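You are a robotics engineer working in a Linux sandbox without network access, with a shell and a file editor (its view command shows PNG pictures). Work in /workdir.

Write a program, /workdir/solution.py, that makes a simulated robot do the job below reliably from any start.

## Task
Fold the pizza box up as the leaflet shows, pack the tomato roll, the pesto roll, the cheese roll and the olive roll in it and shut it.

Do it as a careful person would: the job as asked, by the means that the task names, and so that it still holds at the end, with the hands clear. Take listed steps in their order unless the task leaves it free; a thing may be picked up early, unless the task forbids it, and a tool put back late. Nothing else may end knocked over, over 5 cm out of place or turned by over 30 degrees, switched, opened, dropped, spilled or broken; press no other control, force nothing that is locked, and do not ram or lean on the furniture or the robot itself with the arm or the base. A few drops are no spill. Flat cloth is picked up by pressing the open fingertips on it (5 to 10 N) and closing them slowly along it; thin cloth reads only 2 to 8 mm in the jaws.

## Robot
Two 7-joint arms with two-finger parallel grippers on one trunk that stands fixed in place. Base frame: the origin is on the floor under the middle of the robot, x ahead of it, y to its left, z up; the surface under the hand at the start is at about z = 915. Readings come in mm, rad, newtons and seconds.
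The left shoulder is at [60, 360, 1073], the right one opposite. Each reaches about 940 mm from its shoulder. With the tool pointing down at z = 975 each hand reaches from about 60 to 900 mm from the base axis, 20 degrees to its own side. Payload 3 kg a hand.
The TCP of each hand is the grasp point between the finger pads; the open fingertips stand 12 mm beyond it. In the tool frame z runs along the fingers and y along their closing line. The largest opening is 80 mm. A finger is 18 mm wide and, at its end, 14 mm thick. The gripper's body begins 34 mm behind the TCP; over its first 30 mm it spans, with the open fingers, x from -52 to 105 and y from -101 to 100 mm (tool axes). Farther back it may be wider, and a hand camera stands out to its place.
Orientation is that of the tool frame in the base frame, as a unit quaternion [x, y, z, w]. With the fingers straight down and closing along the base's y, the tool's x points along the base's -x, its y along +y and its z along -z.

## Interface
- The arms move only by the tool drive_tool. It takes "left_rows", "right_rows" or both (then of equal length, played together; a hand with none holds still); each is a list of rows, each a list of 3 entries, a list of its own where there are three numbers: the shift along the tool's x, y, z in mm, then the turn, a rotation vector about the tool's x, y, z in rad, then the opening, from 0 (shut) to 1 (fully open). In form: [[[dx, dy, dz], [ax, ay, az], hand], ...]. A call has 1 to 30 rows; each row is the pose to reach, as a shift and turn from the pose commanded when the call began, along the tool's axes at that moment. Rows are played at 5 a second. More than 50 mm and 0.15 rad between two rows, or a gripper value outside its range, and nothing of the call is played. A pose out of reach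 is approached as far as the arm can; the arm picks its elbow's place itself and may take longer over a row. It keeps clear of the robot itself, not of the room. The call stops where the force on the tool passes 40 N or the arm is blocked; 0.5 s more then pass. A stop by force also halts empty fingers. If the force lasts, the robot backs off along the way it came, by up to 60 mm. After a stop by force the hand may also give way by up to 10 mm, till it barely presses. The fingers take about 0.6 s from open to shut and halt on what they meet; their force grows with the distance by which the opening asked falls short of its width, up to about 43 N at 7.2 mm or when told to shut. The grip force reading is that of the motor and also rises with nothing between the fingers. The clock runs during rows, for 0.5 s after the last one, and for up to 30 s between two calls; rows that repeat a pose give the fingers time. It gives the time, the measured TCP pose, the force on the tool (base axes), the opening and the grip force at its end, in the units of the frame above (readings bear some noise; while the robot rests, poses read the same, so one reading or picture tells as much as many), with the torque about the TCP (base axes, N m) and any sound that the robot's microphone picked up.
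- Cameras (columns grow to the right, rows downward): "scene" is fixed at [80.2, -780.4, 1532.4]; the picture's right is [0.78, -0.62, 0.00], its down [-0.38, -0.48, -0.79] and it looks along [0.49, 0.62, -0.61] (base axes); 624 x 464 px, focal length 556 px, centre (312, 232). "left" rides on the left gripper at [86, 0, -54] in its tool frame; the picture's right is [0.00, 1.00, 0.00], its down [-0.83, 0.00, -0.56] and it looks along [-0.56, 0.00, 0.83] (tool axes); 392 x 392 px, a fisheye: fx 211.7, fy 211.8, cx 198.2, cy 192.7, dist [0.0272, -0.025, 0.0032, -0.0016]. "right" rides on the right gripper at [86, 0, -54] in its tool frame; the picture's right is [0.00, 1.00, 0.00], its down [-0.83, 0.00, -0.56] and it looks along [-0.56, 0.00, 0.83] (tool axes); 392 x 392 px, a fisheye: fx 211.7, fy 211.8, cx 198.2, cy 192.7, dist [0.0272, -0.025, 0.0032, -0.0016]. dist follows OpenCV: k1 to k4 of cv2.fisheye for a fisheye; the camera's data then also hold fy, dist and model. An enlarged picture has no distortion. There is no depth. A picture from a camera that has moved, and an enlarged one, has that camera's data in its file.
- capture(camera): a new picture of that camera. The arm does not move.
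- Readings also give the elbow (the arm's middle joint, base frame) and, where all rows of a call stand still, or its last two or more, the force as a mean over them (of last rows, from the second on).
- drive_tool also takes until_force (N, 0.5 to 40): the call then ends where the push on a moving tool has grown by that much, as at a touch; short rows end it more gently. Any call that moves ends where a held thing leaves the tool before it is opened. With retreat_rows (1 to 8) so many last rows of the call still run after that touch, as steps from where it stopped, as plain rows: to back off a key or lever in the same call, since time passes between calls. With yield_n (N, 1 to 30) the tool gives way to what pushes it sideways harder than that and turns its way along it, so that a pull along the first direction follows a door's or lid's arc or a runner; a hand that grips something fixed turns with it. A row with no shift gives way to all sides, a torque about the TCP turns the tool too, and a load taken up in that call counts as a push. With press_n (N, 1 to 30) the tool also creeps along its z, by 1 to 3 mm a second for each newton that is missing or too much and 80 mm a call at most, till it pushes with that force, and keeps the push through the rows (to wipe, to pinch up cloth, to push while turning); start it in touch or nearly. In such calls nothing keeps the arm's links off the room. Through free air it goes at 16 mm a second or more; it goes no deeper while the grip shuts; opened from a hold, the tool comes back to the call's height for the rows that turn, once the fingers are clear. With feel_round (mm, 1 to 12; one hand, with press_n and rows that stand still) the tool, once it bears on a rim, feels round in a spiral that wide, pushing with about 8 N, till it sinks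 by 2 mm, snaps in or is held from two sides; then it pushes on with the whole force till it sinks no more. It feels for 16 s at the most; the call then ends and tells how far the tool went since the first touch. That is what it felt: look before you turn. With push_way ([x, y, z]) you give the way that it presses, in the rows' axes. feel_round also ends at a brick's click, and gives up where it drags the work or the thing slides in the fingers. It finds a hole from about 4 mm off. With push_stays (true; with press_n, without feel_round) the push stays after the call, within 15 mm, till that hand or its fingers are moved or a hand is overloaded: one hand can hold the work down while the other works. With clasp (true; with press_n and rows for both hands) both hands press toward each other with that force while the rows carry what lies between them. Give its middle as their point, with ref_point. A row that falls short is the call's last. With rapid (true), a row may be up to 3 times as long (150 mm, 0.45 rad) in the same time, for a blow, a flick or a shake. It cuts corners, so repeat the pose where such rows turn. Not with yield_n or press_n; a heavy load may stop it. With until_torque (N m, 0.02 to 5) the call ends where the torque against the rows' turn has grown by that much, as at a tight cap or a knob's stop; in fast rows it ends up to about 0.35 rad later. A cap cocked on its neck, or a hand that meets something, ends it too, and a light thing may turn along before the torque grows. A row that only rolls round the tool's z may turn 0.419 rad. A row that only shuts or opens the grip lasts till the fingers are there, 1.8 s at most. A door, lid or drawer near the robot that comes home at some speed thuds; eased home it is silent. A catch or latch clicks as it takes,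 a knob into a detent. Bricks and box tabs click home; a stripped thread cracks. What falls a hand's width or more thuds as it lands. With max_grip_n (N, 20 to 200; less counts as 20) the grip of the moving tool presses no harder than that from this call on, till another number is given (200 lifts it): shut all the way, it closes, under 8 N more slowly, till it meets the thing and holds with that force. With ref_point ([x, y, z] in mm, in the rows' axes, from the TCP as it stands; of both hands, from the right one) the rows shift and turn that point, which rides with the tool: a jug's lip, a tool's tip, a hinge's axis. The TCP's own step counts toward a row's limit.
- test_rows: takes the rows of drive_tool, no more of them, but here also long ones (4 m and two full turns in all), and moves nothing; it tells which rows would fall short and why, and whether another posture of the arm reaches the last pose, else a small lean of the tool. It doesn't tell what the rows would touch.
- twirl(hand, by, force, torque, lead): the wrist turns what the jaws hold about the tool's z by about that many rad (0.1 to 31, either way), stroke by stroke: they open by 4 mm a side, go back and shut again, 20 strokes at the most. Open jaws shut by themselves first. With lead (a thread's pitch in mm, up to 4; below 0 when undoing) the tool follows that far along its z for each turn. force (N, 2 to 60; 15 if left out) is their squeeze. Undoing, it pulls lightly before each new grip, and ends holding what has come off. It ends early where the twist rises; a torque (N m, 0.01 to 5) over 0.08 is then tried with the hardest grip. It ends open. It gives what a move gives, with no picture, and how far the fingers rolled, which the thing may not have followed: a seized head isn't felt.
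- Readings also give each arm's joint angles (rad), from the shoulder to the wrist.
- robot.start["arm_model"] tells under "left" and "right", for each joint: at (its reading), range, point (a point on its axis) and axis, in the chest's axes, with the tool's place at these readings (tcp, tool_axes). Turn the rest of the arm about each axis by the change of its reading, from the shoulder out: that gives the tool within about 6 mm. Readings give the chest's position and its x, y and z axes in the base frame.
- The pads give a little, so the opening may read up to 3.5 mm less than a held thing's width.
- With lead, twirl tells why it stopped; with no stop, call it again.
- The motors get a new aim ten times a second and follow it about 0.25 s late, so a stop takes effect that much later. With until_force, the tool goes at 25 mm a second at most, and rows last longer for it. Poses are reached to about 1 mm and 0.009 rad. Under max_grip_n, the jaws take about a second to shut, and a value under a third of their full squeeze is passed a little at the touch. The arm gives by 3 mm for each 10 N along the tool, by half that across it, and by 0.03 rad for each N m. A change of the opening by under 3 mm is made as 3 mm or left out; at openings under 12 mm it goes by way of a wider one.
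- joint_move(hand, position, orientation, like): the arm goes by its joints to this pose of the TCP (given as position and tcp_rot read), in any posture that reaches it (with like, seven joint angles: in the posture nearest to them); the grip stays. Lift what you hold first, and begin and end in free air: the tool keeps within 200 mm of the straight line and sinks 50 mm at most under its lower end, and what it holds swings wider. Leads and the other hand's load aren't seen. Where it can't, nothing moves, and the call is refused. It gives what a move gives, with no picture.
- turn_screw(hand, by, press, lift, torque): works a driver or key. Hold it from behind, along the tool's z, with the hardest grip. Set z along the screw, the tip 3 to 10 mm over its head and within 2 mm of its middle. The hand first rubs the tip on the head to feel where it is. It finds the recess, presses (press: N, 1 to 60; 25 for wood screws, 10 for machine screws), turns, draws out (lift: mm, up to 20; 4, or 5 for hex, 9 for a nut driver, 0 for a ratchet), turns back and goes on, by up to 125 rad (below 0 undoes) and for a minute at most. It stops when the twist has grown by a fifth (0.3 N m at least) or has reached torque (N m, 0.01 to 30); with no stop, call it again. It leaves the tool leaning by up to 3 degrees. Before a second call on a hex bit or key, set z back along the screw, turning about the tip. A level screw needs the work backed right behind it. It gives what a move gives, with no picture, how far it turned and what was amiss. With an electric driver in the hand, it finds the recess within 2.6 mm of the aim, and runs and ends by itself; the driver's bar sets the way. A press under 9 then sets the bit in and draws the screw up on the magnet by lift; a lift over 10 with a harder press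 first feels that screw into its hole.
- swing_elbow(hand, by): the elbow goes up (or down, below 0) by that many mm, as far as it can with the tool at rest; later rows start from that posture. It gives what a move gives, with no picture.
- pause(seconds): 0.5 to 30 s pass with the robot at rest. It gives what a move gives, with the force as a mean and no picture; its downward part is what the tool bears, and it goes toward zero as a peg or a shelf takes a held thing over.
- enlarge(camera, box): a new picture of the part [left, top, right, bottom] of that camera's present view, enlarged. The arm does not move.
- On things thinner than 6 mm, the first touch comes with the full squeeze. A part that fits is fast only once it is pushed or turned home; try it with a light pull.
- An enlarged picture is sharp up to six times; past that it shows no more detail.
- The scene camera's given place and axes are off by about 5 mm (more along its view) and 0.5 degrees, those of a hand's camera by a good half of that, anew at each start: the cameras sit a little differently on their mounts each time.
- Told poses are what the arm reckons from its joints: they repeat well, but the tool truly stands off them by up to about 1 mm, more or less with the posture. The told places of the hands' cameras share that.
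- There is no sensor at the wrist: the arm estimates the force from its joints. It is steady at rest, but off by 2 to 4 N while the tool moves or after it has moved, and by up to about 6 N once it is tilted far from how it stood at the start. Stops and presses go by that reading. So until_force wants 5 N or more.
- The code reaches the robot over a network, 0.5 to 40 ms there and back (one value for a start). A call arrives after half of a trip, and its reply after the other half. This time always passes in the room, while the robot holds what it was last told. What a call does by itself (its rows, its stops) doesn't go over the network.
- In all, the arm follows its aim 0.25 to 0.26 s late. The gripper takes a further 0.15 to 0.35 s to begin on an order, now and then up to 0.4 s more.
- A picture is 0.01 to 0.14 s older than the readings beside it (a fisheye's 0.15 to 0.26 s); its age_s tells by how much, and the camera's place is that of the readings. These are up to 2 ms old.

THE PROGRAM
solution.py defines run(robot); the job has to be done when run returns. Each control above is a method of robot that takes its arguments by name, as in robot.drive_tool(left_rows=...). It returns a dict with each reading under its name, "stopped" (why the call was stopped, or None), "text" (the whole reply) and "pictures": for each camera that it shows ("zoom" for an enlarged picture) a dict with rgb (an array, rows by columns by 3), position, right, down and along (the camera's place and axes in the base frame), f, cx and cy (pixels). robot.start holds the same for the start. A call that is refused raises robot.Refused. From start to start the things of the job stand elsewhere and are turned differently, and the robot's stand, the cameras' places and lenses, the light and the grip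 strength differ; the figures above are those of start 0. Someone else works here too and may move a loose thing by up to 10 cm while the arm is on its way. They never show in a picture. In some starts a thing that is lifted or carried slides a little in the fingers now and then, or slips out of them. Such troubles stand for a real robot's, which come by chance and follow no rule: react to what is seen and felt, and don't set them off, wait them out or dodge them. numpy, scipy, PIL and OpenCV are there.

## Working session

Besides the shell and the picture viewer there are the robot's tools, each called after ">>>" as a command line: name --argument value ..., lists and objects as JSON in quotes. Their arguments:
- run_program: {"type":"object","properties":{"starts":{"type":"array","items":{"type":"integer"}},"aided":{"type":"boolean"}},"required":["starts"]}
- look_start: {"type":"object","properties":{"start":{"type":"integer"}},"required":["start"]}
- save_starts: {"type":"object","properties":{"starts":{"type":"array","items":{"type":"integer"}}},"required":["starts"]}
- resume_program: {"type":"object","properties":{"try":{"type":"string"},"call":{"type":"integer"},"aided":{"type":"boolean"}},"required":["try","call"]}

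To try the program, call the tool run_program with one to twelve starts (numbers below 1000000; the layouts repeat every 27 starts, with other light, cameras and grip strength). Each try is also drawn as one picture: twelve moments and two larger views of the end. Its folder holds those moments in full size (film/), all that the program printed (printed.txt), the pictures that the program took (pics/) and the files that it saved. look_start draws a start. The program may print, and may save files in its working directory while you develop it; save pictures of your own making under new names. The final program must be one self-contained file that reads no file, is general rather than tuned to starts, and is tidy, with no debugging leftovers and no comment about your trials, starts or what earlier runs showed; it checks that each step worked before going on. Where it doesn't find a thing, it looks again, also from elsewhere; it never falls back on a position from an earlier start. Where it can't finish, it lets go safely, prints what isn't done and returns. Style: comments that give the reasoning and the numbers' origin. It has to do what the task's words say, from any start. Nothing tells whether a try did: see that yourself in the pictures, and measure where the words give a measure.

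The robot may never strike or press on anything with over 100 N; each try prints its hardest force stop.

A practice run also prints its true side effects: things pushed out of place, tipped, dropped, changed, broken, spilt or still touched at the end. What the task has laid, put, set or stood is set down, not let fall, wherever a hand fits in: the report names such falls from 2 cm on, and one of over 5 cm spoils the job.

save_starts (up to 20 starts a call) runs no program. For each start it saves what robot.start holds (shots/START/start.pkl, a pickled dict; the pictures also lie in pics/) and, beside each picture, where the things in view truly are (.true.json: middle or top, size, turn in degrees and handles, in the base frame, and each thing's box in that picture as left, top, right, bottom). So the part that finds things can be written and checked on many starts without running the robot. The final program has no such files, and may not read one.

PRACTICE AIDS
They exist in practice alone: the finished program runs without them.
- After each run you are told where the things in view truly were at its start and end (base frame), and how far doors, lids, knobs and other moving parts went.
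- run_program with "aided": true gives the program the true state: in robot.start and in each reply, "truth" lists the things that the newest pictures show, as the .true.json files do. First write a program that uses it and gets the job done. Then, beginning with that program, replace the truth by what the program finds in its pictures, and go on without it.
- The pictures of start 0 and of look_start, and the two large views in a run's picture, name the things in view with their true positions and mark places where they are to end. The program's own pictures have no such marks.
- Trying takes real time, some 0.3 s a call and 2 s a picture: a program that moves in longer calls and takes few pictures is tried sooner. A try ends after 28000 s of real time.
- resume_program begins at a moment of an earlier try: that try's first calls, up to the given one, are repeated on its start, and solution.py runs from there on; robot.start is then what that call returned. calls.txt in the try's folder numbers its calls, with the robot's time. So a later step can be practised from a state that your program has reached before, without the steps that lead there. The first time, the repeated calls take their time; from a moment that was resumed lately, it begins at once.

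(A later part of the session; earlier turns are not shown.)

View /workdir/pics/s.png

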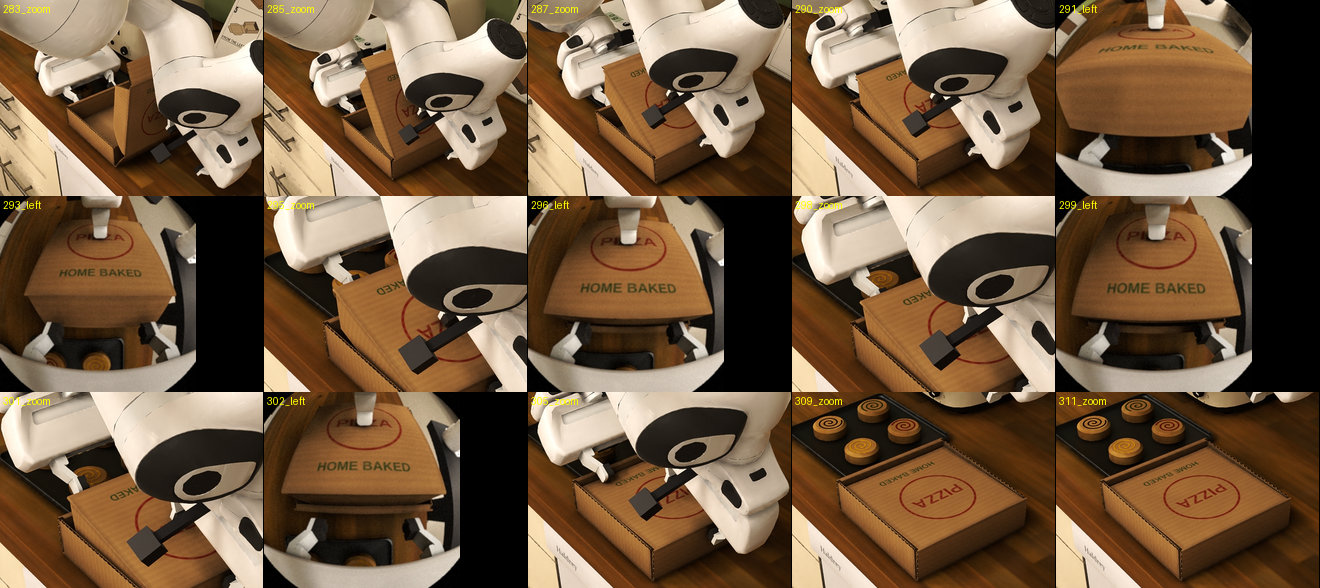

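```bash
cd /workdir; ls; ls dev; wc -l dev/*.py
```

```text
dev
geo.py
pics
runs
shots
solution.py
start0
dry.py
e1.py
e10.py
e11.py
e12.py
e13.py
e14.py
e15.py
e16.py
e17.py
e18.py
e19.py
e2.py
e20.py
e21.py
e21d.py
e22.py
e3.py
e4.py
e5.py
e6.py
e7.py
e8.py
e9.py
fake.py
lg.sh
lib0.py
rect.py
s2.py
s3.py
sheet.py
steps.py
   17 dev/dry.py
   19 dev/e1.py
   30 dev/e10.py
   36 dev/e11.py
   40 dev/e12.py
   20 dev/e13.py
   29 dev/e14.py
   22 dev/e15.py
    3 dev/e16.py
    4 dev/e17.py
    9 dev/e18.py
    7 dev/e19.py
   35 dev/e2.py
    5 dev/e20.py
    6 dev/e21.py
    8 dev/e21d.py
    4 dev/e22.py
   21 dev/e3.py
   18 dev/e4.py
   30 dev/e5.py
   33 dev/e6.py
   23 dev/e7.py
   24 dev/e8.py
   28 dev/e9.py
   76 dev/fake.py
   78 dev/lib0.py
   21 dev/rect.py
  109 dev/s2.py
  106 dev/s3.py
   16 dev/sheet.py
  113 dev/steps.py
  990 total
```

```bash
cd /workdir; cat dev/lib0.py; cat dev/s2.py
```

```text
import numpy as np
from scipy.spatial.transform import Rotation as Rot
np.set_printoptions(precision=1,suppress=True,linewidth=200)
def rv(v): return Rot.from_rotvec(v).as_matrix()
def rz(d): return rv([0,0,np.radians(d)])
def ry(d): return rv([0,np.radians(d),0])
def rx(d): return rv([np.radians(d),0,0])
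TIP=12.0
_f=open('log.txt','w'); _j=open('joints.txt','w')
def print(*a):
    _f.write(' '.join(str(x) for x in a)+'\n'); _f.flush()

class Quit(Exception): pass
def run(robot):
    try: main(robot)
    except Quit: pass
class Dev:
    def __init__(s,robot):
        s.r=robot; s.last=robot.start; s.T={}; s.n=0
        s.cmd={h:s.meas(h) for h in('left','right')}
        s.op={h:min(1,s.last[h+'_gripper_width']/80) for h in('left','right')}
        s.note(robot.start); s.frame()
    def meas(s,h): return np.array(s.last[h+'_position'],float),Rot.from_quat(s.last[h+'_tcp_rot']).as_matrix()
    def note(s,r):
        if 'left_position' in r:
            s.last=r; _j.write(repr([s.n]+[list(r[h+k]) for h in('left','right') for k in('_position','_tcp_rot','_joint angles','_elbow')])+'\n'); _j.flush()
        for t in r.get('truth',[]) or []: s.T[t['name']]=t
    def frame(s):
        if 'pizza box' not in s.T: s.look()
        b=s.T['pizza box']; s.c=np.array([b['centre'][0],b['centre'][1],915.0]); s.R=rz(b['yaw'])
    def W(s,p): return s.c+s.R@np.array(p,float)
    def B(s,p): return s.R.T@(np.array(p,float)-s.c)
    def angles(s,r):
        return ' '.join(f"{t['name'][10:].replace('right','R').replace('left','L').replace(' ','_')}={t['now']:.0f}" for t in r.get('truth',[]) if 'now' in t and t['name'].startswith('pizza') and abs(t['now'])>.5)+''.join(f" | box {t['centre']} {t['yaw']} tilt {t['tilt']}" for t in r.get('truth',[]) if t['name']=='pizza box')
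    def look(s,cam='scene',tag=''):
        r=s.r.capture(camera=cam); s.n+=1; s.note(r); print('#',s.n,tag,s.angles(r)); return r
    def zoom(s,p,half=110,cam='scene',tag=''):
        C=s.scene; d=s.W(p)-C['position']; z=d@C['along']; x=C['cx']+C['f']*(d@C['right'])/z; y=C['cy']+C['f']*(d@C['down'])/z; k=half*C['f']/z
        r=s.r.enlarge(camera=cam,box=[int(max(0,x-k*1.34)),int(max(0,y-k)),int(min(624,x+k*1.34)),int(min(464,y+k))]); s.n+=1; s.note(r); print('#',s.n,tag,s.angles(r)); return r
    def pose(s,tip,Rb):
        R=s.R@Rb; return s.W(tip)-TIP*R[:,2],R
    def tip(s,h):
        p,R=s.meas(h); return s.B(p+TIP*R[:,2])
    def sync(s,h): s.cmd[h]=s.meas(h)
    def expand(s,h,way,step,astep):
        p0,R0=s.cmd[h]; o0=s.op[h]; out=[]
        for w in way:
            p,R=s.pose(w[0],w[1]); o=w[2] if len(w)>2 and w[2] is not None else o0
            d=Rot.from_matrix(R0.T@R).as_rotvec()
            n=max(1,int(np.ceil(max(np.linalg.norm(p-p0)/step,np.linalg.norm(d)/astep))))
            t0=p0+TIP*R0[:,2]; t1=p+TIP*R[:,2]
            for i in range(1,n+1):
                Ri=R0@rv(d*i/n); out.append((t0+(t1-t0)*i/n-TIP*Ri[:,2],Ri,o))
            p0,R0,o0=p,R,o
        return out
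    def go(s,left=None,right=None,step=40,astep=0.13,tag='',hold=0,ok=False,keep=False,**kw):
        P={h:s.expand(h,w,step,astep) for h,w in(('left',left),('right',right)) if w}
        n=max(len(v) for v in P.values())+hold
        for h in P: P[h]+=[P[h][-1]]*(n-len(P[h]))
        for i in range(0,n,30):
            a={}
            for h in P:
                p0,R0=s.cmd[h]
                a[h+'_rows']=[[(R0.T@(p-p0)).tolist(),Rot.from_matrix(R0.T@R).as_rotvec().tolist(),float(o)] for p,R,o in P[h][i:i+30]]
            r=s.r.drive_tool(**a,**kw); s.n+=1; s.note(r)
            for h in P:
                p,R,o=P[h][i:i+30][-1]; s.cmd[h]=(p,R); s.op[h]=o
            short='out of reach' in r['text']
            if r['stopped'] or ('press_n' in kw and not keep) or short:
                for h in (('left','right') if r['stopped'] else P): s.sync(h)
            if r['stopped'] or short: break
        extra=[l for l in r['text'].split('\n') if not l.startswith(('left_','right_','t:','chest','left joints','right joints','stopped','stops so far'))]
        print('#',s.n,tag,'t',r['t'],' '.join(f"{h[0].upper()} tip {s.tip(h)} err {s.R.T@(s.meas(h)[0]-s.cmd[h][0])} F {s.R.T@np.array(r[h+'_ft_force'])} w {r[h+'_gripper_width']} g {r[h+'_grip_force']}" for h in P),f"other {np.linalg.norm(r[('left' if 'right' in P else 'right')+'_ft_force']):.0f}",(r['stopped'] or '')[:90],extra or '')
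        if short or (r['stopped'] and not ok): s.look(); s.look('left'); s.look('right'); raise Quit
        return r
# tool straight down, its x along the box's +u (towards the robot), turned by a about the vertical
DOWN=np.diag([1.,-1,-1])
def down(a=0): return rz(a)@DOWN
def cs(a): return np.array([np.cos(np.radians(a)),np.sin(np.radians(a))])
def wall(g,op,v=-60,r=28,a=-90,N=(86.5,1.5),tilt=0):
    # face grip on the near side, which points g degrees above +u
    p=np.array(N)+r*cs(g)
    return ([p[0],v,p[1]],ry(90-g)@rx(tilt)@down(a),op)
def about(pose,C,R,shift=(0,0,0)):
    C=np.array(C,float); return (C+R@(np.array(pose[0])-C)+shift,R@pose[1],pose[2])
def up(pose,dz,op=None): return (np.array(pose[0],float)+[0,0,dz],pose[1],pose[2] if op is None else op)
XE=435; TL=25; VG=-65
def lg(g,op,**k): return wall(g,op,v=VG,tilt=TL,**{'r':24,**k})
def reach(d,h,p): return np.linalg.norm(d.W(p)[:2]-[60,360 if h=='left' else -360])
def A(d):
    global TL
    xe=XE; yc=d.c[1]+5; TL=np.clip((-60-yc)/6,0,28)
    ln=np.clip((reach(d,'right',[-155,45,0])-730)/3.5,0,28); D=ry(ln)@down(180); z=.5+9*np.sin(np.radians(ln))
    d.go(right=[([-80,45,200],ry(ln)@down(90),1),([-158,45,60],D,1),([-158,45,z+8],D)])
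    d.go(right=[([-158,45,z],D)],step=3)
    d.go(right=[([-143,45,z],D)],step=4)
    d.c=np.array([xe+76.5,yc,915.]); d.R=rz(180)
    d.go(right=[([-143,45,z],D)],step=8,tag='drag'); D=down(180)
    d.go(right=[([-148,45,30],D),([-130,45,100],D)])
    d.look('right'); d.frame()
    P=rx(-18)@D
    d.go(left=[([180,-200,200],ry(45)@rx(TL)@down(-90),.35),lg(0,.35,r=80)],right=[([-100,95,15],P,0)],tag='pre')
    d.go(right=[([-100,95,6],P)],step=4)
    d.go(right=[(d.tip('right'),P)],hold=3,tag='hold',press_n=12,push_stays=True)
    d.go(left=[lg(0,.35)],step=15)
    d.go(left=[lg(0,0)],hold=3,tag='grip')
    Fc=np.array([-86.5,1.5])
    d.go(left=[lg(b,0,N=Fc+173*cs(b)) for b in np.arange(5,50.1,5)],step=20,hold=10,tag='lift'); d.zoom([0,50,60],220)
    d.go(left=[lg(max(b,12),0,N=Fc+173*cs(b)) for b in np.arange(40,-1,-10)],step=30,hold=3,tag='down')
    d.go(right=[([-100,95,60],P),([-140,20,70],D,0)]); d.sync('right'); d.zoom([0,50,20],200)
    k=np.clip(reach(d,'right',[-115,-126,0])-755,0,50)
    if k>0: d.c[0]-=k; d.go(left=[lg(12,0)],step=20)
def relocate(d):
    d.c[0]=XE+76.5; d.go(left=[lg(12,0),lg(40,0)])
    d.c[0]=max(XE+90,540)
    d.go(left=[lg(66,0),lg(100,0)],step=25,hold=8,tag='slide'); d.go(left=[lg(80,0)])
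def sidepush(s,a,v,A):
    r=47.5 if a<90 else 36; p=np.array([86.5,1.5])+r*cs(a)+1.5*cs(a-90)
    if a<90: p[1]-=11
    return ([s*(p[0]+9),v,p[1]],down(A),0)
def Bf(d,a0=20):
    q=sidepush(-1,a0,-15,180); p=np.array(q[0])+[-10,0,0]
    d.go(right=[(p+[0,0,40],q[1],0),(p,q[1],0)],step=20)
    d.go(right=[sidepush(-1,a,-15,180) for a in np.arange(a0,61,6)],step=8,tag='far 60')
    d.go(right=[sidepush(-1,a,-15,180) for a in(68,76,85,95,105,115,125,132,138,146)],step=8,hold=20,tag='far 146'); d.zoom([-50,0,20],130)
    d.go(right=[sidepush(-1,a,-15,180) for a in(120,100,85,70)]+[([-125,-15,90],down(180),0)],step=15); d.zoom([-50,0,20],130)
def earaxes(s,t,e): return np.array([s*cs(e)[0],t*cs(e)[1],0]),np.array([-s*cs(e)[1],t*cs(e)[0],0])
def earpose(s,t,e,sig=80,r=38,off=0):
    h=12+7*np.sin(np.radians(min(e,90))); n,dr=earaxes(s,t,e)
    k=min(e,100); m=np.radians(e-k)
    p=np.array([s*(86.5+30/np.tan(np.radians(sig))),t*88,h])+r*dr+(1.5+9*np.cos(m)+18*np.sin(m)+off)*n
    return (p,down(s*t*k)@ry(-8*max(0,1-e/70)),0)
def padpose(s,t,e,sig=84,r=36,off=0):
    # the pad of one finger of the open hand pushes the ear
    h=8+7*np.sin(np.radians(min(e,90))); n,dr=earaxes(s,t,e); k=min(e,90); m=np.radians(e-k); nk,dk=earaxes(s,t,k)
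    p=np.array([s*(86.5+h/np.tan(np.radians(sig))),t*88,h])+r*dr+(1.5+9*np.sin(m)+off)*n
    L=rv(np.cross([0,0,1],nk)*np.radians(9*max(0,1-e/90)))
    return (p-40*L@nk,L@down(90+s*t*k),1)
def ear(d,h,s,t,f=earpose,top=127.5):
    q=f(s,t,0,off=16)
    d.go(**{h:[up(q,70),q]})
    d.go(**{h:[f(s,t,e) for e in np.arange(0,top+.1,7.5)]},hold=12,step=14,astep=.14,tag=f'ear {s} {t}')
    d.zoom([s*50,t*90,20],100)
    d.go(**{h:[f(s,t,e) for e in np.linspace(top,55,6)[1:]]+[up(f(s,t,55),70)]},step=30,astep=.14)
def rgrip(op,g=80,v=58,tilt=-25): return wall(g,op,v=v,r=24,a=90,tilt=tilt)
def swap(d):
    d.go(left=[lg(55,0)]); d.go(left=[lg(55,.4)],hold=2); d.go(left=[lg(55,.4,r=90),([130,-190,100],down(-30),0)])
    q=rgrip(.4,60); d.go(right=[([150,120,120],q[1],.4),(q[0]+60*np.array([.5,0,.87]),q[1],.4)]); d.go(right=[q],step=25)
    d.go(right=[rgrip(0,60)],hold=3,tag='rgrip'); d.go(right=[rgrip(0)]); d.zoom([0,0,20],150)
def regrip(d,g,a,b):
    d.go(right=[rgrip(0,g,*a)]); d.go(right=[rgrip(.2,g,*a)],hold=2); d.go(right=[rgrip(.2,g,*b)],step=25); d.go(right=[rgrip(0,g,*b)],hold=3)
def pitch(d,P=55):
    d.go(left=[([60,-450,280],down(-60),1)])
    regrip(d,62,(58,-25),(-45,-5))
    way=[about(rgrip(0,62,-45,-5),[0,-91.5,1.5],rx(p),[0,0,min(1,p/20)]) for p in np.arange(0,P+.1,5)]
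    d.go(right=way,hold=10,tag='pitch'); d.zoom([0,-50,60],200)
    d.go(right=way[::-1],step=30); d.zoom([0,-90,20],130)
    regrip(d,62,(-45,-5),(58,-25)); d.zoom([0,-90,20],130)
def dirn(a): return np.array([-cs(a)[0],cs(a)[1]])
C0=np.array([-91.5,1.5])
def chain(a,b,r): return C0+48*dirn(a)+7*dirn(a+b/2)+r*dirn(a+b)
def finger(p,lean,w,off,u=0):
    # the point of the inner finger's tip that lies off mm behind its pad face is put at p=(v,z)
    R=rx(lean)@down(0); y=rx(lean)@np.array([0,1.,0])
    return (np.array([u,p[0],p[1]])-y*(w/2+off),R,w/80)
def E1(d,a0=26):
    W=50
    def p1(a): return finger(C0+102.5*dirn(a)+[-1.5,-11],0,W,15)
    q=p1(a0); p=np.array(q[0])+[0,-14,0]
    d.go(left=[(p+[0,0,80],q[1],W/80),(p,q[1],W/80)])
    d.go(left=[p1(a) for a in np.arange(a0,74.1,6)],tag='p1',step=12); d.zoom([0,-90,40],130)
    d.go(right=[rgrip(0,90)],tag='wall'); 
    d.go(left=[p1(a) for a in(80,86,90)],tag='p1b',step=12,hold=3); d.zoom([0,-90,40],130)
def E2(d):
    W=50
    def p2(b): return finger(chain(90,b,37+max(0,b-60)/3)+1.5*dirn(b),0,W,15)
    for B in((10,20,30,40),(50,60,70,80,90)):
        d.go(left=[p2(b) for b in B],tag=f'p2 {B[-1]}',hold=1,step=8); d.zoom([0,-90,40],130)
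def E3(d):
    def inner(b):
        v,z=chain(90,b,32+3*(b-90)/90)+1.5*dirn(b); vo=-93.5-6*max(0,(120-b)/30); return finger((v,z),0,v-vo,0)
    for B in((96,102,108,114,120),(125,130,135,140,145,150),(155,160,165,170,175,180)):
        d.go(left=[inner(b) for b in B],tag=f'p3 {B[-1]}',hold=2); d.zoom([0,-90,40],130)
    q=inner(180)
    d.go(left=[(q[0],q[1],0)],hold=4,tag='pinch'); d.zoom([0,-90,40],130)
    d.go(left=[(q[0],q[1],.4)],hold=3); d.go(left=[up(q,100,.4)])
    d.zoom([0,-90,40],130); d.look('left')
```

```bash
cd /workdir; cat dev/s3.py; cat dev/e20.py; cat dev/e21.py; cat dev/e22.py
```

```text
def seat(d):
    d.go(left=[([0,-88.5,d.tip('left')[2]],down(0),.4)],hold=2); d.go(left=[([0,-88.5,70],down(0),.4)])
    d.go(left=[([0,-86,70],down(0),0),([0,-86,58],down(0),0)],hold=2,step=10)
    d.go(left=[([0,-86,44],down(0),0)],until_force=12,ok=True,tag='seat',step=5); d.look('left')
    d.go(left=[([0,-86,75],down(0),0)]); d.look('left')
def earpinch(d,s):
    R=down(90-17.5*s); S=np.array([s,1,1])
    def q(x,v,op,z=10): return (S*[x,v,z],R,op/80)
    d.go(right=[q(74,122,46,80),q(74,122,46)],step=30)
    d.go(right=[q(74,65,46)],step=8,tag='push'); d.look('right')
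    for w,x,v in((36,76,63),(28,77.5,61.5),(22,78,61),(0,78,61)):
        d.go(right=[q(x,v,w)],hold=3,tag=f'pinch {w}'); d.look('right')
    d.go(right=[q(78,61,0)],hold=20,tag='held'); d.look('right')
    d.go(right=[q(74,65,46)],hold=2); d.go(right=[q(74,115,46),q(74,115,46,80)],step=20); d.look('right')
def front(op,z=20,a=0): return ([0,-88.5,z],down(a),op)
def jaw(d2,H,lat,a,b,yaw):
    # a: the outer tip corner of the inner finger, b: the pad corner of the outer finger, both as (out from the crease, z)
    a=np.array(a,float); b=np.array(b,float); L=np.linalg.norm(b-a); e=(b-a)/L; w=L-15; m=b-e*w/2; d3=np.array([d2[0],d2[1],0.])
    return (d3*(H+m[0])+np.array(lat,float)+[0,0,m[1]],rv(np.cross(d3,[0,0,1])*np.arctan2(e[1],e[0]))@down(yaw),min(1,w/80))
def lead(way,n=1):
    # the jaws get their order n rows before the arm
    return [(w[0],w[1],way[min(i+n,len(way)-1)][2]) for i,w in enumerate(way)]
BK=[0,91.5,1.5]
def tilted(a): return about(front(0),[0,-93,0],rx(a))
def raise_lid(d):
    F=[0,-93,0]; q=jaw((0,1),352,[0,0,0],(-83,39),(7,8),0)
    d.go(left=[about(front(0),F,rx(8))],right=[up(q,120)],step=30,tag='tilt'); d.zoom([0,200,30],220)
    d.go(right=[q],step=25)
    def hook(a):
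        rho=np.interp(a,[0,20,45,97],[-19,0,0,-42]); e=cs(rho); b1=np.array([91.5,1.5])+np.interp(a,[45,97],[248,240])*cs(a)+1.5*cs(a-90); b=b1-np.interp(a,[55,80],[18,0])*np.array([-e[1],e[0]])
        return jaw((0,1),0,[0,0,0],b-95*e,b,0)
    d.go(right=[hook(6)],step=8,tag='under'); d.zoom([0,300,30],130)
    d.go(right=[hook(a) for a in(9,12,15,18,21)],left=[about(front(0),F,rx(p)) for p in(7,5,3,1,0)],tag='21'); d.zoom([0,150,60],220)
    d.go(right=[hook(a) for a in(26,32,38,45)],tag='45'); d.look()
    d.go(right=[hook(a) for a in np.arange(52,99,6.5)],tag='97',hold=12); d.zoom([0,50,100],220)
    d.go(right=[hook(a) for a in np.arange(91,44,-6.5)]); d.look()
    d.go(right=[up(hook(45),70)])
def fold(d,d2,H,lat,yaw,end,a0=55):
    J=lambda a,b: jaw(d2,H,lat,a,b,yaw); A=np.array([-67.5,3.]); Z=np.r_[np.array(d2)*H,20]+lat
    r=np.hypot(*(J((-47,39),(43,8))[0][1:]-[91.5,1.5]))
    def arc(a):
        q=J((-47,39),(43,8)); p=np.array([q[0][0],*(np.array([91.5,1.5])+r*cs(a+8))]); return (p,rx(min(15,a/2))@q[1],1)
    d.go(right=[up(arc(a0),60),arc(a0)],left=[tilted(10)])
    d.go(right=[arc(a) for a in np.arange(a0-10,5,-10)]+[J((-47,39),(43,8))],tag='pushed down',step=25); d.look()
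    d.go(right=[J((-65,39),(25,8))],step=6,tag='hooked')
    d.go(left=[tilted(0)],hold=1); d.look()
    d.go(right=[J((-67,28),(25,6)),J((-67.5,16),(25,5)),J((-67.5,8),(25,4)),J((-67.5,4),(25,4))],step=5,tag='flat')
    PR=dict(press_n=20,push_stays=True,keep=True)
    d.go(right=[J((-67.5,4),(25,4))],hold=5,tag='press',**PR); d.look()
    B=np.array([(25,4),(16.5,10),(6.5,16),(-3.5,22),(-13.5,24),(-21.5,20),(-25.5,16)]); T=np.linspace(0,end,int(end*2.5)+1)
    P=np.c_[np.interp(T,range(7),B[:,0]),np.interp(T,range(7),B[:,1])]
    fine=lambda P: [J(A+[0,1],b) for p,q in zip(P,P[1:]) for b in((p+q)/2,q)]
    stair=lambda w: [(x[0],x[1],w[i|1][2]) for i,x in enumerate(w)]
    d.go(right=stair(fine(P)),tag='fold',**PR); d.zoom(Z,120)
    back=P[::-1][:7]
    d.go(right=[J(A+[0,1],P[-1])]*15,tag='held',**PR); d.look()
    d.go(right=stair(fine(back)),tag='back',**PR); d.look()
    q=J(A+[0,14],back[-1]+[8,12]); q=(q[0],q[1],min(1,q[2]+.2))
    d.go(right=[q]+[about(q,BK,rx(a))[:1]+(rx(min(15,a/2))@q[1],q[2]) for a in(10,20)],step=30); d.sync('right'); d.look()
def at(a):
    p=np.array([91.5,1.5])+221*cs(a)+1.5*cs(a-90)-18*cs(max(a,60)); R=rx(-30)
    return (np.r_[0,p]+9*R@[0,1,0],R@down(90),1)
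def reraise(d):
    q=at(21); o=(q[0]+[0,35,-5],q[1],1)
    d.go(right=[up(o,90),o],left=[tilted(15)],step=30); d.go(right=[q],step=10); d.look(); d.go(left=[tilted(0)],hold=1); d.look()
    d.go(right=[at(a) for a in np.arange(27,61,6.5)],tag='60'); d.look()
    d.go(right=[at(a) for a in np.arange(66,99,6.5)],tag='97',hold=12); d.zoom([0,100,100],200)
    d.go(right=[at(a) for a in np.arange(91,44,-6.5)]); q=at(45); d.go(right=[(q[0]+[0,30,0],q[1],1),(q[0]+[0,60,100],q[1],1)]); d.zoom([0,100,100],200)
LC=np.array([91.5,49.5])
def edge(v,z,lean):
    R=rx(lean)@down(90); return (np.array([0,v,z])-9*rx(lean)@[0,1,0],R,1)
def shut(d):
    def on(f):
        R=rx(-30); return (np.r_[0,LC+155*dirn(f)+1.5*dirn(f+90)]+9*R@[0,1,0],R@down(90),1)
    def two(p,lam=30,off=0):
        R=rx(-lam); return (np.r_[0,p]+(40+off)*R@[0,1,0],R@down(0),1)
    def b1(a): return two(np.array([91.5,1.5])+48*cs(a)+64*cs(a+25)+1.5*cs(a-65),off=15)
    def b2(f,r=64): return two(LC+r*dirn(f)+1.5*dirn(f+90),off=15*(f>30))
    def b3(f):
        lam=13+f; a=np.array([93,32.4]); return two(a+80*dirn(lam),lam)
    d.go(left=[front(.4)],hold=2); d.go(left=[front(.4,90),(np.array([0,-130,130.]),rx(30)@down(45),1),edge(-115,100,60),edge(-110,46,60)]); d.go(left=[edge(-93,46,60)],step=8,tag='stop')
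    q=at(21); o=(q[0]+[0,25,0],q[1],1)
    def piv(psi,lam=40,p=(126,112)):
        R=rx(-lam)@down(psi); return (np.r_[0,p]+47.5*R[:,1]*-1*(1-psi/90),R,1)
    d.go(right=[up(o,120),o],step=30); d.go(right=[at(a) for a in np.arange(21,81,6.5)],tag='80',step=25); d.look()
    def low(p): return piv(90,p=p+9*cs(-40))
    def l1(a): return low(np.array([91.5,1.5])+118*cs(a)+1.5*cs(a-90))
    def l2(f): return low(LC+70*dirn(f)+1.5*dirn(f+90))
    d.go(right=[piv(90,p=(138,170)),l1(80),l1(90)],step=15); d.zoom([0,50,100],200)
    d.go(right=[l2(f) for f in np.arange(83,37,-7.5)],step=10,hold=12,tag='prefold'); d.zoom([0,50,100],200)
    q=l1(70); d.go(right=[l2(f) for f in np.arange(45,91,15)]+[q,(q[0]+[0,110,0],q[1],1)],step=20); d.zoom([0,50,100],200)
    q=b1(45); d.go(right=[(q[0]+[0,70,0],q[1],1),q]); d.zoom([0,50,100],200)
    def drop(f): return two((96-69.3,51+64.8*np.tan(np.radians(f))+max(0,13*np.tan(np.radians(f))-7.5)))
    d.go(right=[b1(a) for a in np.arange(45,91,7.5)],tag='90',step=15); d.zoom([0,0,100],200)
    d.go(right=[b2(f,70) for f in(59,53,47,41)]+[drop(35)],tag='35',step=8); d.zoom([0,0,80],170)
    d.go(right=[drop(f) for f in(29,23,19)]+[b3(17)],tag='17',step=5); d.zoom([0,0,60],150); d.look('left')
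    def flap(f,t,r=15): return edge(*(LC+173*dirn(f)+r*dirn(t-90)+1.5*dirn(t)),45)
    d.go(left=[edge(-118,48,60),edge(-118,95,50),edge(-98,100,45)],step=25); d.look('left')
    d.go(left=[flap(17,t) for t in np.arange(58,-6,-7)],step=3,tag='tuck',hold=1); d.zoom([0,-60,60],110); d.look('left')
    d.go(left=[flap(f,-5) for f in np.arange(16,10.4,-.9)],right=[b3(f) for f in np.arange(16,10.4,-.9)],tag='down',hold=1); d.zoom([0,-60,60],110); d.look('left')
    q=flap(10.6,-5); d.go(left=[(q[0]+[0,-20,2],q[1],1)],step=5,tag='off'); d.zoom([0,-60,60],110); d.look('left')
    d.go(left=[edge(-105,115,55),edge(-62,115,55),edge(-62,104,55)],step=20)
    d.go(left=[edge(-62,58,55)],until_force=14,ok=True,step=5,tag='home'); d.zoom([0,0,40],130); d.r.pause(seconds=4); d.look()
    r=b3(11); r=(r[0]+[0,15,5],r[1],1)
    d.go(left=[edge(-62,90,55),edge(-150,200,55)],right=[r,up(r,200)]); d.zoom([0,0,40],130)
    d.r.pause(seconds=10); d.zoom([0,0,40],130)
def main(robot):
    d=Dev(robot); d.scene=robot.start['pictures']['scene']
    A(d); Bf(d); ear(d,'right',-1,-1,padpose); ear(d,'right',-1,1,padpose)
    d.go(right=[([-20,240,150],down(0),0)])
    relocate(d); ear(d,'right',1,1); swap(d); ear(d,'left',1,-1); pitch(d); E1(d); E2(d); E3(d)
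def main(robot):
    d=Dev(robot); d.op['left']=0; d.scene=d.look()['pictures']['scene']; d.c=np.array([544,-227.3,915.]); d.R=rz(180)
    d.go(right=[([0,200,150],down(0),1)])
    d.c+=[-14,100,0]; d.go(left=[front(0)],step=20)
    raise_lid(d)
    fold(d,(-1,0),81.5,[0,240,0],-90,6); fold(d,(1,0),81.5,[0,240,0],-90,6,40); fold(d,(0,1),312.6,[0,0,0],0,3,40)
def main(robot):
    d=Dev(robot); d.op['left']=0; d.scene=d.look()['pictures']['scene']; d.c=np.array([546,-127.,915.]); d.R=rz(180)
    if getattr(robot,'fake',0): d.go(left=[front(0)],right=[([0,300,150],down(0),1)])
    shut(d)
```

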